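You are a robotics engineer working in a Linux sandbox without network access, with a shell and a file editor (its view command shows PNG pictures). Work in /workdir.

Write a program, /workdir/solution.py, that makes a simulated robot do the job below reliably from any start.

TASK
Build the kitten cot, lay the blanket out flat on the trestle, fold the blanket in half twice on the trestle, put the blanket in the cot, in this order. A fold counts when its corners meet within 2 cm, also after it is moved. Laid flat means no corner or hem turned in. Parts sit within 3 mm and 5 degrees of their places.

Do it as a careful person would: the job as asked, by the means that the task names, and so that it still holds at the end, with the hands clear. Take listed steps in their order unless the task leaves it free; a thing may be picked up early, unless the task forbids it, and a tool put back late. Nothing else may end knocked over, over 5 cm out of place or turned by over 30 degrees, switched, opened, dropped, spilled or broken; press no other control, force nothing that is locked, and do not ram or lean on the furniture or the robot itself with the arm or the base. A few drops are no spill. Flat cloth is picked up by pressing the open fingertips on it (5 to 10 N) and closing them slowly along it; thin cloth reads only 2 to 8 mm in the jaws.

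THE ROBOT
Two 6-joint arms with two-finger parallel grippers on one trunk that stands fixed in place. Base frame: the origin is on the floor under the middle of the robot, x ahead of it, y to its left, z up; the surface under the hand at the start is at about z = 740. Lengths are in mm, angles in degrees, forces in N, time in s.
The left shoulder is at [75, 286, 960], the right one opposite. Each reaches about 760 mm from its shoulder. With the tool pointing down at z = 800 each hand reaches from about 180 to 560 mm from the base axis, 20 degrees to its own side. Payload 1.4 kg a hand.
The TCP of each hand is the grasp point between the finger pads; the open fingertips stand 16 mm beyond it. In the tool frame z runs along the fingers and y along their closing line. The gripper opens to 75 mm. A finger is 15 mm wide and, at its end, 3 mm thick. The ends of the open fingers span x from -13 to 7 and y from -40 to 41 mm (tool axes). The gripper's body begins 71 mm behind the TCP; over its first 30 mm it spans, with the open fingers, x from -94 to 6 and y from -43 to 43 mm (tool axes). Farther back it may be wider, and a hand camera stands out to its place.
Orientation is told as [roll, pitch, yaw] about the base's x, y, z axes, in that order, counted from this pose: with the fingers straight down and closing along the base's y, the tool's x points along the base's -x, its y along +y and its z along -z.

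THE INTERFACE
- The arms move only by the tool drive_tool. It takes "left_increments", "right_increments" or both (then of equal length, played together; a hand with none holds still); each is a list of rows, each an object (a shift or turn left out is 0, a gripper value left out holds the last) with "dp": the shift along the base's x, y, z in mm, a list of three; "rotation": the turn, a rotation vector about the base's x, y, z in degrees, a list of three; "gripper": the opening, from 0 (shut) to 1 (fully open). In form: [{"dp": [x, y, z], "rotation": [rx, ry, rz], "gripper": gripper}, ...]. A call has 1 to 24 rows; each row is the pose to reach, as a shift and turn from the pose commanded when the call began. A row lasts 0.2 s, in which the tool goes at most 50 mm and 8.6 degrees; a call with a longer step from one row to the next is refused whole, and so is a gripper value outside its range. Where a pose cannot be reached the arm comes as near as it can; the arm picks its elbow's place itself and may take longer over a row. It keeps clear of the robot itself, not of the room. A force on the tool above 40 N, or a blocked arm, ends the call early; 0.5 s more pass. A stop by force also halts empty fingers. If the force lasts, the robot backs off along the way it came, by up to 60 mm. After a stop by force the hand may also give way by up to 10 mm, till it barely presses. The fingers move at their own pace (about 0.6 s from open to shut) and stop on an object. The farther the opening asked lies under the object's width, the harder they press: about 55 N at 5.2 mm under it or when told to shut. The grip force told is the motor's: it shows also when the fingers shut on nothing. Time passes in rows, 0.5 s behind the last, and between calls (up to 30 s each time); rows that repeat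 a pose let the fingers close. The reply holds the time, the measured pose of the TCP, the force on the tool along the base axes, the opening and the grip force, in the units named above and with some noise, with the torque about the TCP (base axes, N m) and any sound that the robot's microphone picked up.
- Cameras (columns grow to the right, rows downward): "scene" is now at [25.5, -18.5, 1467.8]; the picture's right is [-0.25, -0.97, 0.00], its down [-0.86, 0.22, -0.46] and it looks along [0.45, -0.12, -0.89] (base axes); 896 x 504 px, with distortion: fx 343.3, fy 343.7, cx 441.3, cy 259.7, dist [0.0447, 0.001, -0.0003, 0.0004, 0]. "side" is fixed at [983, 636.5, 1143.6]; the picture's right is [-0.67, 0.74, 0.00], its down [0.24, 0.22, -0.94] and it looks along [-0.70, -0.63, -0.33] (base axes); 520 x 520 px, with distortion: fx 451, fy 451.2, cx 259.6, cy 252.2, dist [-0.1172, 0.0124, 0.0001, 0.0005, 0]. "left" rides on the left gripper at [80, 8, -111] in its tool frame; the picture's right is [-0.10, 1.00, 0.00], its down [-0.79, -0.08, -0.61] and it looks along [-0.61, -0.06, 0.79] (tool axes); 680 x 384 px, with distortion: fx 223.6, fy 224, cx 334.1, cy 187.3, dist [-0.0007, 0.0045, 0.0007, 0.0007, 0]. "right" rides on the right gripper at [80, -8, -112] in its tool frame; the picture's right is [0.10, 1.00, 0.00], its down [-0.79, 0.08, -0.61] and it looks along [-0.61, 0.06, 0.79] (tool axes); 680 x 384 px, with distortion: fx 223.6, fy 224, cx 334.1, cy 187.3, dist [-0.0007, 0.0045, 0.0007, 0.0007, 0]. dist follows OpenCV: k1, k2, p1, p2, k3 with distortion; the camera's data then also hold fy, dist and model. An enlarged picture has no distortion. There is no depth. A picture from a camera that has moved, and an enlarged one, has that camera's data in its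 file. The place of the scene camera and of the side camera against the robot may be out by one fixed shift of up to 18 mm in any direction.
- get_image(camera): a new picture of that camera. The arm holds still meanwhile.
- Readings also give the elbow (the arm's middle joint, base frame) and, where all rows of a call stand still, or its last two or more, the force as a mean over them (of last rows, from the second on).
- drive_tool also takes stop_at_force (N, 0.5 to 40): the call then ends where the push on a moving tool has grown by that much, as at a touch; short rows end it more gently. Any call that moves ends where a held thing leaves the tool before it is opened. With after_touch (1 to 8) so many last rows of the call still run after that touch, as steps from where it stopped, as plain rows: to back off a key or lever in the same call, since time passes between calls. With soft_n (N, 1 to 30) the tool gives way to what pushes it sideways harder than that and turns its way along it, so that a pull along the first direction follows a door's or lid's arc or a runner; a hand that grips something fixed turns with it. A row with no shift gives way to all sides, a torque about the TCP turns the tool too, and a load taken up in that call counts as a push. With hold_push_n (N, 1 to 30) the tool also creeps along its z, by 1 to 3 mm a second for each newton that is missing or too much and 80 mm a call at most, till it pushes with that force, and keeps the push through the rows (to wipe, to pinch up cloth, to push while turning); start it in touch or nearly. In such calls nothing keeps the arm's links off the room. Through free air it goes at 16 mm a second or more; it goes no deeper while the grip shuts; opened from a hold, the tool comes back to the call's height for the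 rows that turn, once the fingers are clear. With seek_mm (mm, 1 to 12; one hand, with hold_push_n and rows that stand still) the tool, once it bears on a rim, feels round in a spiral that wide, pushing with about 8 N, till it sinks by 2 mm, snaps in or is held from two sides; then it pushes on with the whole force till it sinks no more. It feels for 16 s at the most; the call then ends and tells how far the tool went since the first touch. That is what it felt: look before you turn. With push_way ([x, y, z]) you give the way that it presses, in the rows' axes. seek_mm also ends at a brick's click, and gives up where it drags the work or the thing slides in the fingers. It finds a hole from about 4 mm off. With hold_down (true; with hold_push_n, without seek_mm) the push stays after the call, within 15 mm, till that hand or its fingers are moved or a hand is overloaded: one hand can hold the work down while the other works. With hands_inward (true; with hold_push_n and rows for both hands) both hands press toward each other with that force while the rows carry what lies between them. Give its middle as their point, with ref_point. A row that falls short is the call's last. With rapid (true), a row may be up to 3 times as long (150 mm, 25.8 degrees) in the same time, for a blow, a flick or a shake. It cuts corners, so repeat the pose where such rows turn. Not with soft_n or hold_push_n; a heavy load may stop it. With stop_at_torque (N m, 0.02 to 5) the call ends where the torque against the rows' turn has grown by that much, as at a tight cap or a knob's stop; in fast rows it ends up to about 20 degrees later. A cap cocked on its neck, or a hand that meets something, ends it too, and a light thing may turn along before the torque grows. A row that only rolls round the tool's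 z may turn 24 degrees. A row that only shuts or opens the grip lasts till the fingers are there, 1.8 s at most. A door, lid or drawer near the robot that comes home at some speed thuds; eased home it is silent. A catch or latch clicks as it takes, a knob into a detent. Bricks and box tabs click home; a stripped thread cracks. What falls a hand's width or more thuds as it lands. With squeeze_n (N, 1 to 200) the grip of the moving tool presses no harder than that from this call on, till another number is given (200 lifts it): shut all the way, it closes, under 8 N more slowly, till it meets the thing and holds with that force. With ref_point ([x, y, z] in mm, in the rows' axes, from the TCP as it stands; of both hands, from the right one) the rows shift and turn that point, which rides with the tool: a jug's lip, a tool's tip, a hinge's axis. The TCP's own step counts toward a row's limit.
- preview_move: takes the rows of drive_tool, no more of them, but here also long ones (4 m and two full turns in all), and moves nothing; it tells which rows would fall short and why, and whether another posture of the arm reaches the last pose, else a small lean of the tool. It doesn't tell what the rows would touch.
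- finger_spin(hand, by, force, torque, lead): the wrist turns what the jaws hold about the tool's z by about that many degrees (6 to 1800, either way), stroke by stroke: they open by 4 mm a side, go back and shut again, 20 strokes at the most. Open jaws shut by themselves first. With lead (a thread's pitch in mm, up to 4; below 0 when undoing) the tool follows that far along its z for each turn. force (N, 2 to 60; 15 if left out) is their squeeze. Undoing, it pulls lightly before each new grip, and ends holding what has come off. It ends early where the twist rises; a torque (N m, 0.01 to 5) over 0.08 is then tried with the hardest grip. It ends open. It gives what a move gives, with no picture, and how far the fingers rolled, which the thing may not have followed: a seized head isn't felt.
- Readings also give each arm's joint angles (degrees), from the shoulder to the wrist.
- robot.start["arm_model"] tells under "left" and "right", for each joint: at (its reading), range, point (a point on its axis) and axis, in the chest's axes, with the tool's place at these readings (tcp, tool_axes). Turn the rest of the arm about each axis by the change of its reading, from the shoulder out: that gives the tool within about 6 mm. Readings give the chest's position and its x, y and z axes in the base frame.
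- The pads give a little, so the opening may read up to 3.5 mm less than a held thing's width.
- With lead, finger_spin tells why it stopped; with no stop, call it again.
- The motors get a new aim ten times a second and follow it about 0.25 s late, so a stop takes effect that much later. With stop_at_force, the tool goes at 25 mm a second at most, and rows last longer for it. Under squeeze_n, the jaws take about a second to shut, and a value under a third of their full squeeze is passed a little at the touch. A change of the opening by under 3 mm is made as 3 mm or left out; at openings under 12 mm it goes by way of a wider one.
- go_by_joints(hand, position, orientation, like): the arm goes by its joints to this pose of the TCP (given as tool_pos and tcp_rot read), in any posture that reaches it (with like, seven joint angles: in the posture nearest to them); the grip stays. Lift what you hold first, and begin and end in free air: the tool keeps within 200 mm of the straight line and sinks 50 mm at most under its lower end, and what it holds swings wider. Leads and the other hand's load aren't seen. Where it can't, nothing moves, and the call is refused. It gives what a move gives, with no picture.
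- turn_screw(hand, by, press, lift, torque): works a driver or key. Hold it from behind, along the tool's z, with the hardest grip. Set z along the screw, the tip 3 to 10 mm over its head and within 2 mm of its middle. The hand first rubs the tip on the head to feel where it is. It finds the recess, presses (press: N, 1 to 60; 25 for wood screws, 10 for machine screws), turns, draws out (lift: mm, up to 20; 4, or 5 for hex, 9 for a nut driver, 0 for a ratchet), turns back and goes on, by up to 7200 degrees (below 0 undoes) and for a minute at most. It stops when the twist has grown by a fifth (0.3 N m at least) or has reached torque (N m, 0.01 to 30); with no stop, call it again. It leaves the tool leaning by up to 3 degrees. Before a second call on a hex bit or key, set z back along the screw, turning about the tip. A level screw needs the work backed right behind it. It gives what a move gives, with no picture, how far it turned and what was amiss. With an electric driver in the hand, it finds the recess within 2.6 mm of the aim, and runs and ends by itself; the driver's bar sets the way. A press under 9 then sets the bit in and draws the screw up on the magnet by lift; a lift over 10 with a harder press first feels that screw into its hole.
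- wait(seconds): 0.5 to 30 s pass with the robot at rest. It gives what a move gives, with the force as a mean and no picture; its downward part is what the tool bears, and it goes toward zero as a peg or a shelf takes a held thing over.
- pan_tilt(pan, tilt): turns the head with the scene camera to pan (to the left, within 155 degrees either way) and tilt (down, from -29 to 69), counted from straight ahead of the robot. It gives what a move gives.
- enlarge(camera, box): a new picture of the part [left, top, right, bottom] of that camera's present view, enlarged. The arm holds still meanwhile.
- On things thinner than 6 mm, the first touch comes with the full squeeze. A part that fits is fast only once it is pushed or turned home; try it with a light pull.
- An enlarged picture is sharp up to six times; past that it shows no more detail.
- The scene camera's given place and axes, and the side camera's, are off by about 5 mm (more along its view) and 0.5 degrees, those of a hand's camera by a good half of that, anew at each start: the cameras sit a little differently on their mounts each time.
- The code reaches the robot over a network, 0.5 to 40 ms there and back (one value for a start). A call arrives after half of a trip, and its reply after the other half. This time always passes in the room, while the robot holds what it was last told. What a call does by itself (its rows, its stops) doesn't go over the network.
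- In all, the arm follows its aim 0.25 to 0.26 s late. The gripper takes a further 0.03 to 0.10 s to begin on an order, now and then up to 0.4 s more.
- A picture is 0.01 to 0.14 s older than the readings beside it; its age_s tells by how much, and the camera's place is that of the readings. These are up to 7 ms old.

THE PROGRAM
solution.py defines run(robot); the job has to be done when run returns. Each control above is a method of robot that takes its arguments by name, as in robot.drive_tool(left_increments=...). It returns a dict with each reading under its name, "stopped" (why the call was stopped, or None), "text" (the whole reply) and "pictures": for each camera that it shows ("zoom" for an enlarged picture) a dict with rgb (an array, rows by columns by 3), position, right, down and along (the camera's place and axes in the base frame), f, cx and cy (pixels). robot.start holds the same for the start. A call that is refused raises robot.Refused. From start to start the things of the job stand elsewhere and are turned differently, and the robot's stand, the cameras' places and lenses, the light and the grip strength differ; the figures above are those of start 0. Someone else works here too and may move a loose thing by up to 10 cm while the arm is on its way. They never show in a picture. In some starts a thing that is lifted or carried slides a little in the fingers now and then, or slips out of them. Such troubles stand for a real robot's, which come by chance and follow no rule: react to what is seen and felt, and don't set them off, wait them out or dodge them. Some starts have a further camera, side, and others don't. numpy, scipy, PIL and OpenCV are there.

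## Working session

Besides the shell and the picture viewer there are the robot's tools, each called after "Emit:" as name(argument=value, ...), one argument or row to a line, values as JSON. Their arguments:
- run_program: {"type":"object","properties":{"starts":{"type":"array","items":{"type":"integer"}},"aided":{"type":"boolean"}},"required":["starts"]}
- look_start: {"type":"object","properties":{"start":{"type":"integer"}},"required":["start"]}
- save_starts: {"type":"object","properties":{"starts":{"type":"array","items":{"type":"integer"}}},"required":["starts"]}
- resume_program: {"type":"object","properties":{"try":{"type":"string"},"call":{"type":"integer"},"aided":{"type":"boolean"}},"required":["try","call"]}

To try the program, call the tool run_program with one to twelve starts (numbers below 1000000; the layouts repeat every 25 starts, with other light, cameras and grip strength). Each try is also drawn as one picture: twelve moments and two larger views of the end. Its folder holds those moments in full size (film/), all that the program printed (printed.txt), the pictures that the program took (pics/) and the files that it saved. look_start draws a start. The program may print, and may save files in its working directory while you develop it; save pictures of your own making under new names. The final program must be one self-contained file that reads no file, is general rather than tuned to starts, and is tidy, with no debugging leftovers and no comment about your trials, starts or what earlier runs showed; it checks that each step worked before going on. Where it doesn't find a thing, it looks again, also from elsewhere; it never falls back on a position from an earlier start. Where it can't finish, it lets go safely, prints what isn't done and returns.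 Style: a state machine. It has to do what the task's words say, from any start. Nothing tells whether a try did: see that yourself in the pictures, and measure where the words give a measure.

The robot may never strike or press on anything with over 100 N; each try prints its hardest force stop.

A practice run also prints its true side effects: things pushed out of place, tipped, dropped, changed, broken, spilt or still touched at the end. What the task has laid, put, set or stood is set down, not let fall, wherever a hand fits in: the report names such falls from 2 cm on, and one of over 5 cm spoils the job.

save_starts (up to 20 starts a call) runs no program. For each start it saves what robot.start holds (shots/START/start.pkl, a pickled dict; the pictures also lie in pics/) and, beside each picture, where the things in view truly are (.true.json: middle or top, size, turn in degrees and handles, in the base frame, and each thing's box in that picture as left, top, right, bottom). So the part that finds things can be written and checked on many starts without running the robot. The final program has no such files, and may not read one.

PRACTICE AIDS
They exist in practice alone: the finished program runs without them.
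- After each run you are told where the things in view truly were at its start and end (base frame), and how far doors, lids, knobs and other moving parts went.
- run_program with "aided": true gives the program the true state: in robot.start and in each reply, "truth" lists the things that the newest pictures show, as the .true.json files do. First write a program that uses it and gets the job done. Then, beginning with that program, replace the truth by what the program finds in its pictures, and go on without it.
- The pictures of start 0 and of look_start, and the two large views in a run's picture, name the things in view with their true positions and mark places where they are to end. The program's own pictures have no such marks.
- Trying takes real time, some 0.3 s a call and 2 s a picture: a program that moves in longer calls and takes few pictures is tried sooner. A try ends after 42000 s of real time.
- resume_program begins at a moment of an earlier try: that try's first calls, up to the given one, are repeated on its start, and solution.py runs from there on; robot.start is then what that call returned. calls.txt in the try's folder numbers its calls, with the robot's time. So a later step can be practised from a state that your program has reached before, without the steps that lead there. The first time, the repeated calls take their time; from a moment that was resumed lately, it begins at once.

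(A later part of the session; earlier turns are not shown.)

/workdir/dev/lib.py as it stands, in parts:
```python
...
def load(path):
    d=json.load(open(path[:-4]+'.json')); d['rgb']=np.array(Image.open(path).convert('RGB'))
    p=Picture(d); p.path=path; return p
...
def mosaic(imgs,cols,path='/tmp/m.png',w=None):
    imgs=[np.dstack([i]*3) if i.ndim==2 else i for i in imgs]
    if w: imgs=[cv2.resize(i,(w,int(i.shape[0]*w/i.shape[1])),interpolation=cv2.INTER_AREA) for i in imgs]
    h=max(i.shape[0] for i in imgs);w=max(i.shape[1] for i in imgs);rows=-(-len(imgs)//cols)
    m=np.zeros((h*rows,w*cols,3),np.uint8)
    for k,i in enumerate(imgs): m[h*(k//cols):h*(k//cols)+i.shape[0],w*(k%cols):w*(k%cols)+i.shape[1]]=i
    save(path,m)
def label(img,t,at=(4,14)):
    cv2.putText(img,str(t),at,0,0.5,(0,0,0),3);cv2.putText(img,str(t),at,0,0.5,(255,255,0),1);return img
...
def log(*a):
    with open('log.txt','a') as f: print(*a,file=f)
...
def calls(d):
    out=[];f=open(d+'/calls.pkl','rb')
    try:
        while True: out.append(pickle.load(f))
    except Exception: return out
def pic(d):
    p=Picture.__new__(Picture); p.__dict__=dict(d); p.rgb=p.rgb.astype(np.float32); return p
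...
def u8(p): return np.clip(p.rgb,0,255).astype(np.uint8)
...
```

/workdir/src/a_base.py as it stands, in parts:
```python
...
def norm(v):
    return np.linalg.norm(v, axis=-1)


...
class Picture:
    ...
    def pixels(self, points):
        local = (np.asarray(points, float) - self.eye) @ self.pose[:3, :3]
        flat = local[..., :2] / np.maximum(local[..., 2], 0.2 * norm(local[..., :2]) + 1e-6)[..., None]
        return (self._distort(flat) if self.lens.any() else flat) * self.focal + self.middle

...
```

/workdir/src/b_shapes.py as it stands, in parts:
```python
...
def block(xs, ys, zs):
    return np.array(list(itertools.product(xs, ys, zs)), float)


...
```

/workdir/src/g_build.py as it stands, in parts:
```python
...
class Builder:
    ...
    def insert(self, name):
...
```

```bash
cd /workdir && cat dev/sum.py; python3 dev/sum.py 076 | cut -c1-200; python3 dev/sum.py 075 | cut -c1-200
```

```text
import sys,glob,re
short={'FETCH_BOARD':'f','PASS_BOARD':'p','INSERT_BOARD':'i','CHECK_BOARD':'c','MAKE_ROOM':'R','SPREAD':'S','FOLD_ONCE':'1','FOLD_TWICE':'2','TUCK_IN':'T','WITHDRAW':'W','INSPECT':''}
for d in sorted(glob.glob(f'/workdir/runs/{sys.argv[1]}_start*'),key=lambda d:int(d.split('start')[1])):
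    L=open(d+'/log.txt').read().split('\n'); seq=''; more=[]; t=0
    for l in L:
        m=re.search(r't=([\d.]+) r=\d+\] STATE (\w+)',l)
        if m: t=int(float(m[1])); seq+=short.get(m[2],'('+m[2].lower()+')')+(f'@{t} ' if m[2] in('MAKE_ROOM','FOLD_ONCE') else '')
        if l.startswith(('TROUBLE','EXC')): seq+='!'; more.append(re.sub(r"[()' ]",'',l[l.find('[('):]).replace('run,','').join([l[8:l.find('[(')][:75]+' ',''])[:190])
        if l.startswith('FOLD'): more.append(l.replace(', ',','))
    print(d.split('start')[1],seq,t)
    if len(sys.argv)>2: more=[m for m in more if re.search(sys.argv[2],m)]
    for m in more: print('     ',m)
0 fppicfppicR@197 SSS!SS!S! 566
      a pose was out of reach  [spread,154,spread,375,lay_out,366,let_go,227,move,159,play,119,_send,144]
      a pose was out of reach  [spread,154,spread,375,lay_out,366,let_go,227,move,159,play,119,_send,144]
      emError('halt')  [5,whole,236,47,trace,92]
2 R@5 SS1@191 2(draw_cot_near)T(tidy_up)W 397
      FOLD0 [394 518 387 512] [14  3  3  6] [20  3  3  7] 0.99
      FOLD1 [198 528 194 522] A [11,8,8] B [7,-7,5]
      FOLD2 [208 265 209 261] [5,-6,6] [5,2,12] [-17,-7,24] max 23
      FOLDCOT [180 240 248 260] [197,128,32] [197,137,57] [182,126,62] max 240
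      FOLDCOT [183 291 255 201] [192,139,31] [190,150,57] [177,137,62] max 241
4 fppi!pppicfppicR@317 S1@465 2!S1@661 2(draw_cot_near)T(tidy_up)W 868
      the headboard does not go into the posts  [insert_board,106,insert,442]
      FOLD0 [385 516 395 510] [8 3 2 5] [13  7  5 12] 0.98
      FOLD1 [195 531 198 511] A [19,12,7] B [11,4,8]
      too little of the blanket's hem is in sight  [fold_twice,163,fold_twice,187,fold,171,aim,106,slide,96,follow,81]
      FOLD0 [396 518 389 511] [3 0 2 1] [ 8  3  3 12] 0.99
      FOLD1 [197 522 193 524] A [7,4,8] B [4,-12,10]
      FOLD2 [206 262 207 258] [2,-11,9] [-6,10,16] [-16,-3,31] max 21
      FOLDCOT [202 232 238 269] [-10,-8,37] [-13,5,52] [-19,0,65] max 19
      FOLDCOT [231 160 187 159] [-12,-6,37] [-13,7,52] [-19,2,65] max 19
12 R@4 S1@119 2(draw_cot_near)T(tidy_up)W 305
      FOLD0 [390 517 394 504] [6 3 1 4] [3 3 4 9] 0.98
      FOLD1 [198 530 198 515] A [17,13,16] B [8,2,19]
      FOLD2 [216 272 209 250] [6,4,10] [4,26,13] [-8,5,21] max 26
      FOLDCOT [182 226 216 267] [-5,10,46] [-10,22,41] [-19,14,57] max 24
      FOLDCOT [237 166 194 143] [-5,10,45] [-8,22,39] [-18,17,56] max 24
15 R@5 S1@172 2!2!! 284
      FOLD0 [396 516 394 515] [8 4 1 5] [14  5  4  8] 1.0
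      FOLD1 [198 531 200 523] A [19,-4,10] B [6,-8,8]
      the fingers got no good hold of the blanket  [fold_twice,163,fold_twice,187,fold,165,take,133]
      the fingers got no good hold of the blanket  [fold_twice,163,fold_twice,187,fold,165,take,133]
      emError('halt')  [5,whole,236,47,trace,92]
16 R@5 SS1@266 2!2(draw_cot_near)T!T(tidy_up)W 500
      FOLD0 [392 517 393 512] [7 2 2 6] [3 3 3 7] 0.98
      FOLD1 [195 532 195 517] A [25,-1,10] B [21,-18,11]
      the fingers got no good hold of the blanket  [fold_twice,163,fold_twice,187,fold,165,take,133]
      FOLD2 [220 277 212 258] [13,-17,7] [10,6,11] [-18,4,22] max 37
      the fingers got no good hold of the blanket  [tuck_in,179,tuck_in,191,take,133]
      FOLDCOT [202 207 269 225] [206,196,36] [205,218,37] [185,220,36] max 299
      FOLDCOT [200 206 259 271] [230,169,35] [231,191,36] [210,197,36] max 299
18 R@4 SSSS! 278
      emError('halt')  [5,whole,236,47,trace,92]
19 R@4 S1@130 2(draw_cot_near)T!T(tidy_up)W 365
      FOLD0 [389 516 393 509] [ 2  0  0 14] [ 3  3  3 14] 0.98
      FOLD1 [199 525 191 519] A [15,14,8] B [5,1,20]
      FOLD2 [225 262 209 257] [6,3,10] [-1,32,18] [-5,9,20] max 32
      the fingers got no good hold of the blanket  [tuck_in,179,tuck_in,191,take,133]
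      FOLDCOT [214 192 204 242] [-13,12,55] [-34,28,34] [-27,20,58] max 43
      FOLDCOT [238 192 108  62] [-14,20,52] [-37,41,36] [-26,30,53] max 55
1 R@5 S1@144 2S!! 316
      FOLD0 [388 517 389 514] [ 3  2  4 12] [3 3 3 3] 0.98
      FOLD1 [197 527 202 517] A [26,16,19] B [20,-1,9]
      stopped in row 11 (left hand): the held thing left the tool; the commanded  [spread,154,spread,361,take_by_the_tail,299,grab,244,look,108,step_aside,160,travel,224,play,119,_send,145]
      emError('halt')  [5,whole,236,47,trace,92]
5 R@5 S1@143 2!S!S!! 281
      FOLD0 [387 518 398 513] [ 3  0  3 11] [ 3  3  3 17] 0.98
      FOLD1 [194 533 197 510] A [13,2,8] B [5,-2,8]
      the fingers got no hold of the blanket  [fold_twice,163,fold_twice,189,fold,165,take,131]
      the fingers got no hold of the blanket  [spread,154,spread,361,take_by_the_tail,291,grab,249]
      the fingers got no hold of the blanket  [spread,154,spread,361,take_by_the_tail,291,grab,249]
      emError('halt')  [5,whole,236,47,trace,92]
7 R@4 S1@216 2(draw_cot_near)T(tidy_up)W 419
      FOLD0 [394 516 392 515] [11  0  0  6] [21  3  3  3] 0.99
      FOLD1 [196 523 196 522] A [12,3,11] B [7,-5,5]
      FOLD2 [201 272 211 253] [7,-5,7] [17,-7,11] [3,-20,27] max 20
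      FOLDCOT [207 254 208 271] [16,-3,31] [27,2,32] [20,2,47] max 27
      FOLDCOT [210 245 214 276] [16,-2,31] [27,1,32] [20,2,47] max 27
9 R@5 SS!! 428
      no long edge of the blanket was found  [spread,154,spread,361,lay_out,354]
      emError('halt')  [5,whole,236,47,trace,92]
10 R@4 SS!! 348
      the blanket is out of reach  [spread,154,spread,361,lay_out,344,trade,330,grab,247,pinch,136,plan,117]
      emError('halt')  [5,whole,236,47,trace,92]
11 R@4 SS1@188 2(draw_cot_near)T(tidy_up)W 388
      FOLD0 [393 519 378 513] [13  2 21  7] [10  5  3 14] 0.98
      FOLD1 [193 533 195 520] A [15,10,7] B [8,2,14]
      FOLD2 [210 285 208 248] [7,2,10] [38,0,3] [21,-15,19] max 38
      FOLDCOT [199 264 126 327] [36,-65,64] [267,68,31] [254,67,37] max 275
      FOLDCOT [201 263 125 344] [38,-69,64] [269,64,31] [257,63,37] max 276
13 R@5 S!! 289
      no long edge of the blanket was found  [spread,154,spread,361,lay_out,354]
      emError('halt')  [5,whole,236,47,trace,92]
14 R@4 S1@195 2(draw_cot_near)T(tidy_up)W 377
      FOLD0 [389 519 398 511] [ 4  0  5 15] [ 3  3  3 19] 0.98
      FOLD1 [192 538 204 516] A [37,24,3] B [24,-16,16]
      FOLD2 [188 278 199 246] [19,2,6] [12,9,20] [-138,-225,3] max 277
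      FOLDCOT [193 244 236 259] [23,6,31] [13,14,37] [-193,-204,31] max 301
      FOLDCOT [199 259 239 261] [20,5,31] [19,14,39] [-199,-202,31] max 307
```

```bash
cd /workdir && cat > /tmp/t.py <<'EOF'
import sys; sys.path.insert(0,'/workdir/dev')
from lib import *
for s in (2,12,19,4):
    C=calls(f'runs/076_start{s}'); t=0; mv=0; n=0; pics=0; rp=0; r0=0
    for c in C:
        if c[1]=='drive_tool':
            rows=max(len(v) for k,v in c[2].items() if k.endswith('increments')); mv+=rows*.2+.5; n+=1
        if c[1] in('enlarge','get_image'): pics+=1; rp+=c[4]-r0
        t=c[3].get('t',t); r0=c[4]
    print(s,'t',t,'moving',round(mv),'drives',n,'pics',pics,'real',round(C[-1][4]),'real in pics',round(rp))
import os
for d in sorted(glob.glob('runs/076_*')): print(d,time.strftime('%H:%M:%S',time.gmtime(os.path.getmtime(d+'/start.pkl'))),time.strftime('%H:%M:%S',time.gmtime(os.path.getmtime(d+'/log.txt'))))
EOF
python3 /tmp/t.py; python3 dev/pics.py 076 15,16,19,2 pinched 4 480 >/dev/null; ls runs/076_start15/*.jpg | head -30; cat dev/pics.py
```

```text
2 t 402.2 moving 339 drives 140 pics 57 real 1533 real in pics 54
12 t 309.9 moving 266 drives 112 pics 49 real 1159 real in pics 48
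19 t 369.8 moving 325 drives 138 pics 57 real 1286 real in pics 53
4 t 872.6 moving 773 drives 349 pics 185 real 2546 real in pics 161
runs/076_start0 03:07:32 03:36:27
runs/076_start12 03:07:07 03:26:27
runs/076_start15 03:07:09 03:25:19
runs/076_start16 03:07:04 03:39:49
runs/076_start18 03:07:09 03:26:12
runs/076_start19 03:07:06 03:28:32
runs/076_start2 03:07:07 03:32:41
runs/076_start4 03:07:30 03:49:56
runs/076_start15/d001_blanket.jpg
runs/076_start15/d002_pinched.jpg
runs/076_start15/d003_blanket.jpg
runs/076_start15/d004_blanket.jpg
runs/076_start15/d005_pinched.jpg
runs/076_start15/d006_blanket.jpg
runs/076_start15/d007_pinched.jpg
runs/076_start15/d008_blanket.jpg
runs/076_start15/d009_pinched.jpg
runs/076_start15/d010_blanket.jpg
runs/076_start15/d011_blanket.jpg
runs/076_start15/d012_pinched.jpg
runs/076_start15/d013_blanket.jpg
runs/076_start15/d014_blanket.jpg
runs/076_start15/d015_stage.jpg
runs/076_start15/d016_blanket.jpg
runs/076_start15/d017_zoom.jpg
runs/076_start15/d018_pinched.jpg
runs/076_start15/d019_blanket.jpg
runs/076_start15/d020_pinched.jpg
runs/076_start15/d021_blanket.jpg
# usage: pics.py run starts kinds cols width [first last]
import sys; sys.path.insert(0,'/workdir/dev')
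from lib import *
run,starts,kinds,cols,w=sys.argv[1:6]; fs=[]
for s in starts.split(','):
    f=sorted(x for k in kinds.split(',') for x in glob.glob(f'/workdir/runs/{run}_start{s}/d*_{k}.jpg'))
    fs+=f[slice(*[int(x) if x!='-' else None for x in sys.argv[6:8]])] if len(sys.argv)>6 else f
w=int(w); ims=[]
for f in fs:
    i=np.array(Image.open(f)); k=min(w/i.shape[1],w*.5625/i.shape[0]); ims.append(label(cv2.resize(i,None,fx=k,fy=k,interpolation=cv2.INTER_AREA),f.split('start')[1][:-4]))
mosaic(ims,int(cols))
```

```bash
cd /workdir && cat > /tmp/t.py <<'EOF'
import sys; sys.path.insert(0,'/workdir/dev')
from lib import *
fs=['076_start15/d016_blanket','076_start15/d018_pinched','076_start15/d019_blanket','076_start12/d015_pinched']
mosaic([cv2.resize(np.array(Image.open(f'runs/{f}.jpg')),(720,380)) for f in fs],2)
import collections
R=collections.defaultdict(list)
for d in glob.glob('runs/*_start*'):
    if os.path.exists(d+'/start.pkl'): R[d[5:8]].append(os.path.getmtime(d+'/start.pkl'))
for k in sorted(R):
    if len(R[k])>8: print(k,[int(t-min(R[k])) for t in sorted(R[k])])
EOF
python3 /tmp/t.py
```

```text
017 [0, 3, 4, 4, 4, 4, 27, 32, 33, 34, 34, 34]
018 [0, 1, 1, 2, 3, 4, 25, 26, 27, 30, 30, 31]
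055 [0, 0, 1, 2, 2, 2, 21, 21, 22, 24, 24, 25]
```

View /tmp/m.png

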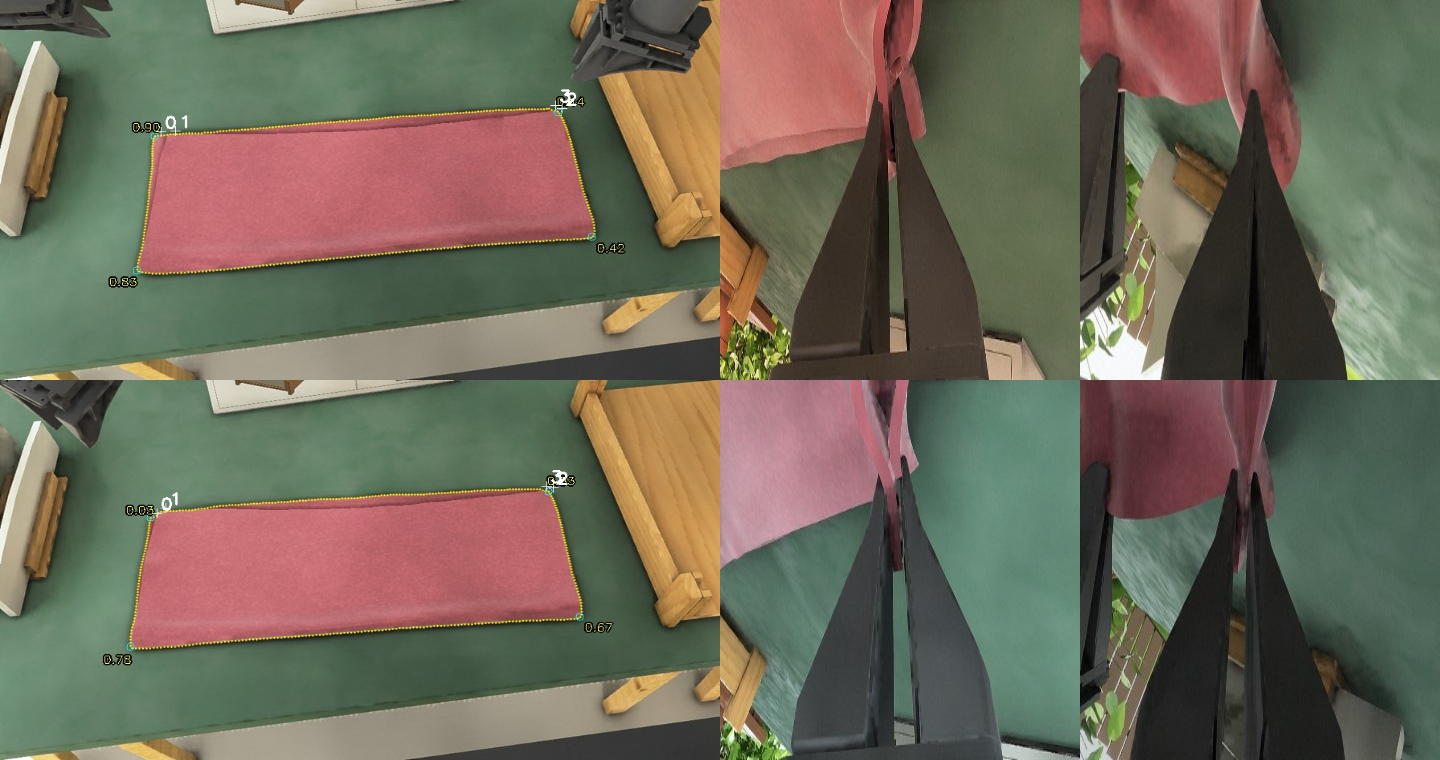

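```bash
cd /workdir && cat > /tmp/t.py <<'EOF'
import sys; sys.path.insert(0,'/workdir/dev')
from lib import *
ims=[]; seen=set()
for f in sorted(glob.glob('runs/*/z*.pkl')):
    tag,ps,R,C=pickle.load(open(f,'rb')); d=os.path.dirname(f)
    if tag!='COT' or d in seen: continue
    seen.add(d); p=pic(ps[0]); im=u8(p)
    for i,c in enumerate(C): cv2.circle(im,tuple(p.pixels(c).astype(int)),3,(255,255,255),1)
    u=p.pixels(R.mean(0)+block((-190,190),(-190,190),[0])); lo=np.clip(u.min(0),0,None).astype(int); hi=u.max(0).astype(int)
    ims.append(label(cv2.resize(im[lo[1]:hi[1],lo[0]:hi[0]],(400,320)),d[5:]+' %d'%max(norm((a-b)[:2]) for a in C for b in C)))
mosaic(ims,4); print(len(ims))
EOF
python3 /tmp/t.py
```

```text
27
```

View /tmp/m.png

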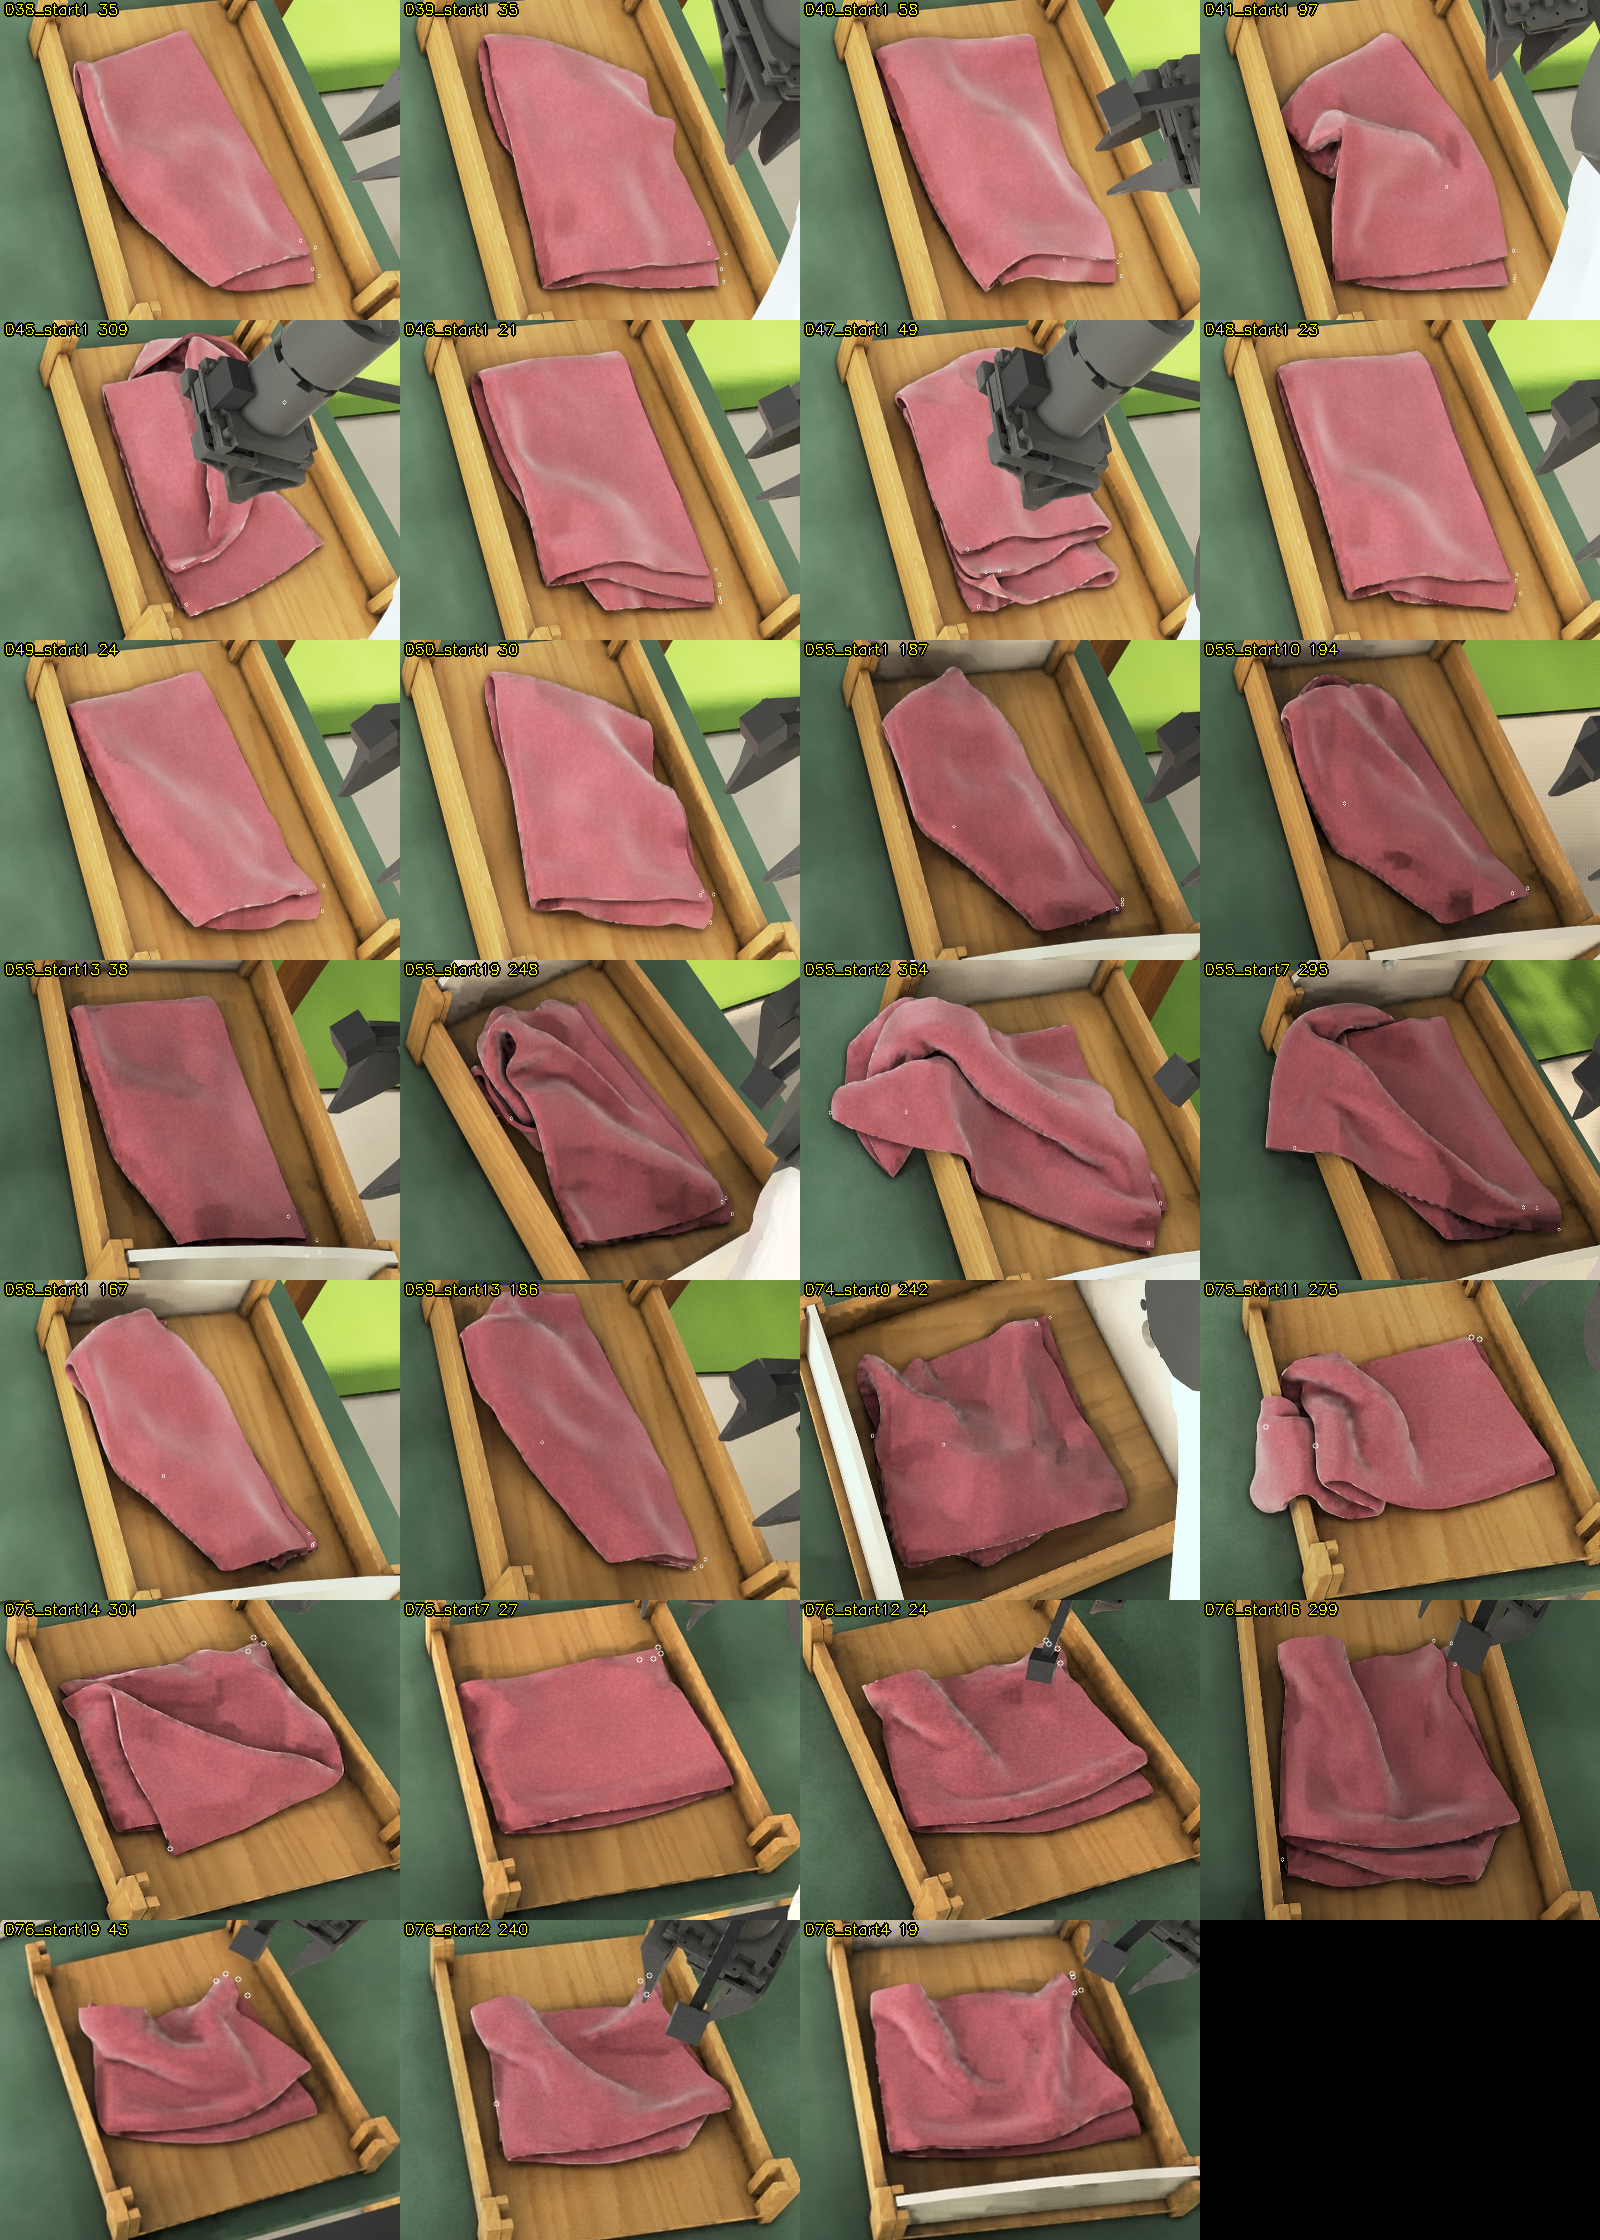

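```bash
cd /workdir && cat > /tmp/t.py <<'EOF'
import sys; sys.path.insert(0,'/workdir/dev')
from lib import *
ims=[]
for k in ('taken','over'):
  for d in ('076_start2','076_start16','076_start4','076_start12'):
    f=sorted(glob.glob(f'runs/{d}/d*_{k}.jpg'))[-1]; ims.append(label(np.array(Image.open(f))[:,:460].copy(),d+k))
mosaic(ims,4,w=400)
EOF
python3 /tmp/t.py
```

```text
(no output)
```

View /tmp/m.png

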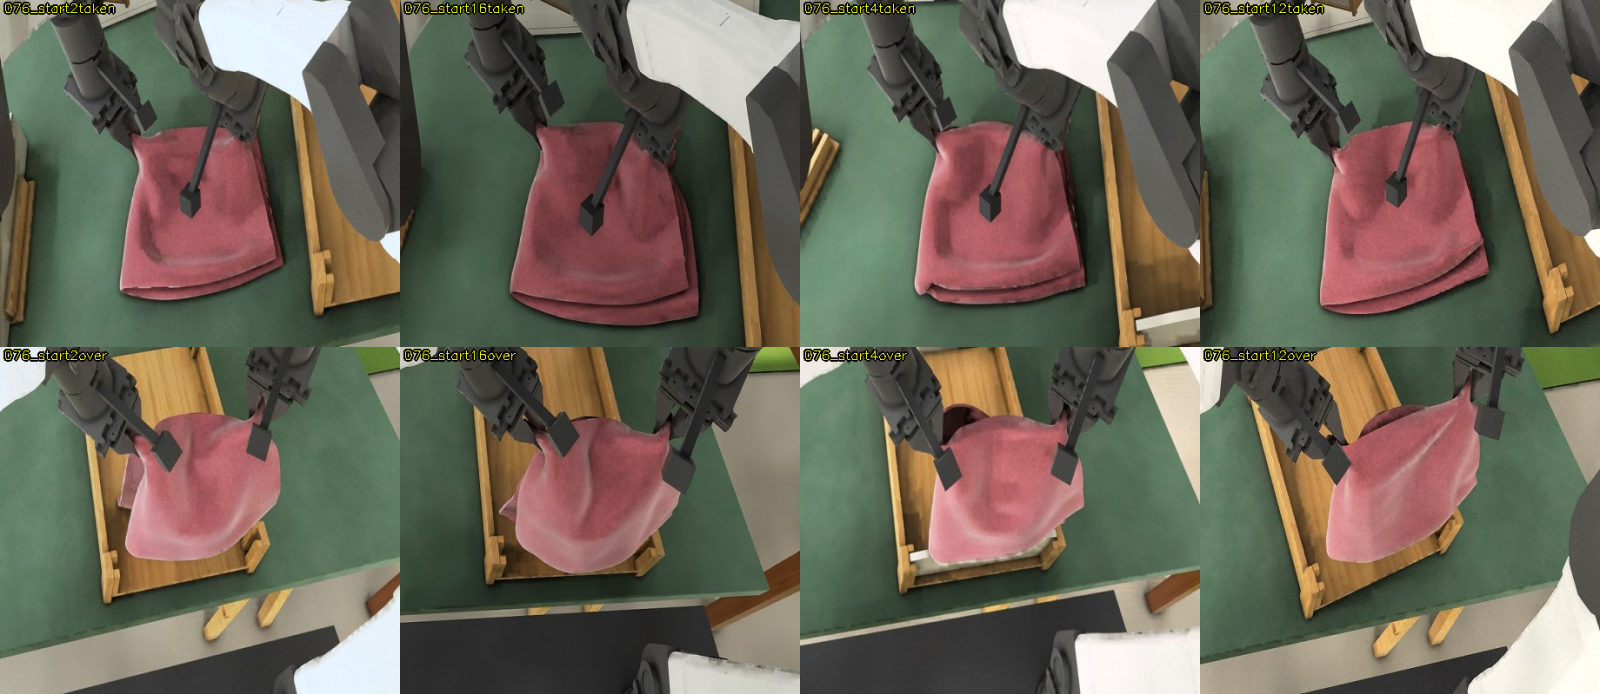

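```bash
cd /workdir && grep -B3 -A1 "out of reach, app" runs/076_start0/log.txt | cut -c1-330; cat > /tmp/t.py <<'EOF'
import sys; sys.path.insert(0,'/workdir/dev')
from lib import *
for d in sorted(glob.glob('runs/0[5-8]*_start*')):
  if not os.path.exists(d+'/calls.pkl'): continue
  C=calls(d); prev=None
  for c in C:
    if c[1]=='drive_tool':
        if "can't take" in c[3]['text']:
            l=[l for l in c[3]['text'].split('\n') if "can't take" in l][0]; h=l.split()[0]
            print(d,c[0],h,l[55:75],l[-50:],np.array(prev[3][h+'_joint angles']),np.array(c[3][h+'_joint angles']),c[2][h+'_increments'][0])
        prev=c
EOF
python3 /tmp/t.py | cut -c1-330
```

```text
[246 t=438.5 r=1234] laid [array([322, 214, 755]), array([ 316, -248,  751])] 275.00 [array([274, 243, 383]), array([ 275, -243,  383])] 
[247 t=438.5 r=1235] blanket 0.71 TRUE [[324, 200, 759], [646, 223, 743], [636, -293, 744], [328, -265, 751]] 0.85 d038_blanket.jpg
[247 t=438.5 r=1235] slack 4.29 55 1 
   # 248 drive_tool 444.8 ["left hand out of reach, approached as far as the arm can: row 1 (row 1: the arm can't take that pose from this posture; short by 0.0 mm and 6.0 degrees)"]
[249 t=445.5 r=1275] stand left True (np.float64(2.0493901531918755), np.float64(0.5028582621628412)) 
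--
[280 t=515.2 r=1539] laid [array([310, 221, 753]), array([ 303, -256,  749])] 275.00 [array([275, 250, 390]), array([ 274, -250,  390])] 
[281 t=515.2 r=1539] blanket 0.79 TRUE [[304, 216, 753], [647, 229, 743], [636, -288, 743], [318, -255, 748]] 0.90 d044_blanket.jpg
[281 t=515.2 r=1539] slack 6.00 55 1 
   # 282 drive_tool 521.5 ["left hand out of reach, approached as far as the arm can: row 1 (row 1: the arm can't take that pose from this posture; short by 0.0 mm and 5.0 degrees)"]
[283 t=522.3 r=1569] stand left True (np.float64(0.9486832980505258), np.float64(0.1607006155501676)) 
runs/075_start5 118 left n: row 5 (row 5: the om this posture; short by 13.0 mm and 1.0 degrees) [   2.3   13.7    0.    82.8   42.9   68.5 -105. ] [ -1.   37.3   0.   22.3  70.   68.7 -93.1] {'dp': [7.024, 0.411, 10.82], 'rotation': [-0.851, -0.719, 0.91], 'gripper': 0.0}
runs/076_start0 248 left n: row 1 (row 1: the rom this posture; short by 0.0 mm and 6.0 degrees) [ 23.1  18.4   0.  133.8  27.9  79.7 -97.8] [ 23.   17.7   0.  133.4  27.4  79.  -97.7] {'dp': [0.0, -0.0, 0.0], 'rotation': [0.0, -0.0, -0.0], 'gripper': 0.17333333333333334}
runs/076_start0 282 left n: row 1 (row 1: the rom this posture; short by 0.0 mm and 5.0 degrees) [ 21.9  17.6   0.  136.1  27.6  78.7 -98.8] [ 21.8  17.4   0.  135.7  27.1  77.9 -98.9] {'dp': [0.0, 0.0, 0.0], 'rotation': [0.0, 0.0, 0.0], 'gripper': 0.17333333333333334}
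```

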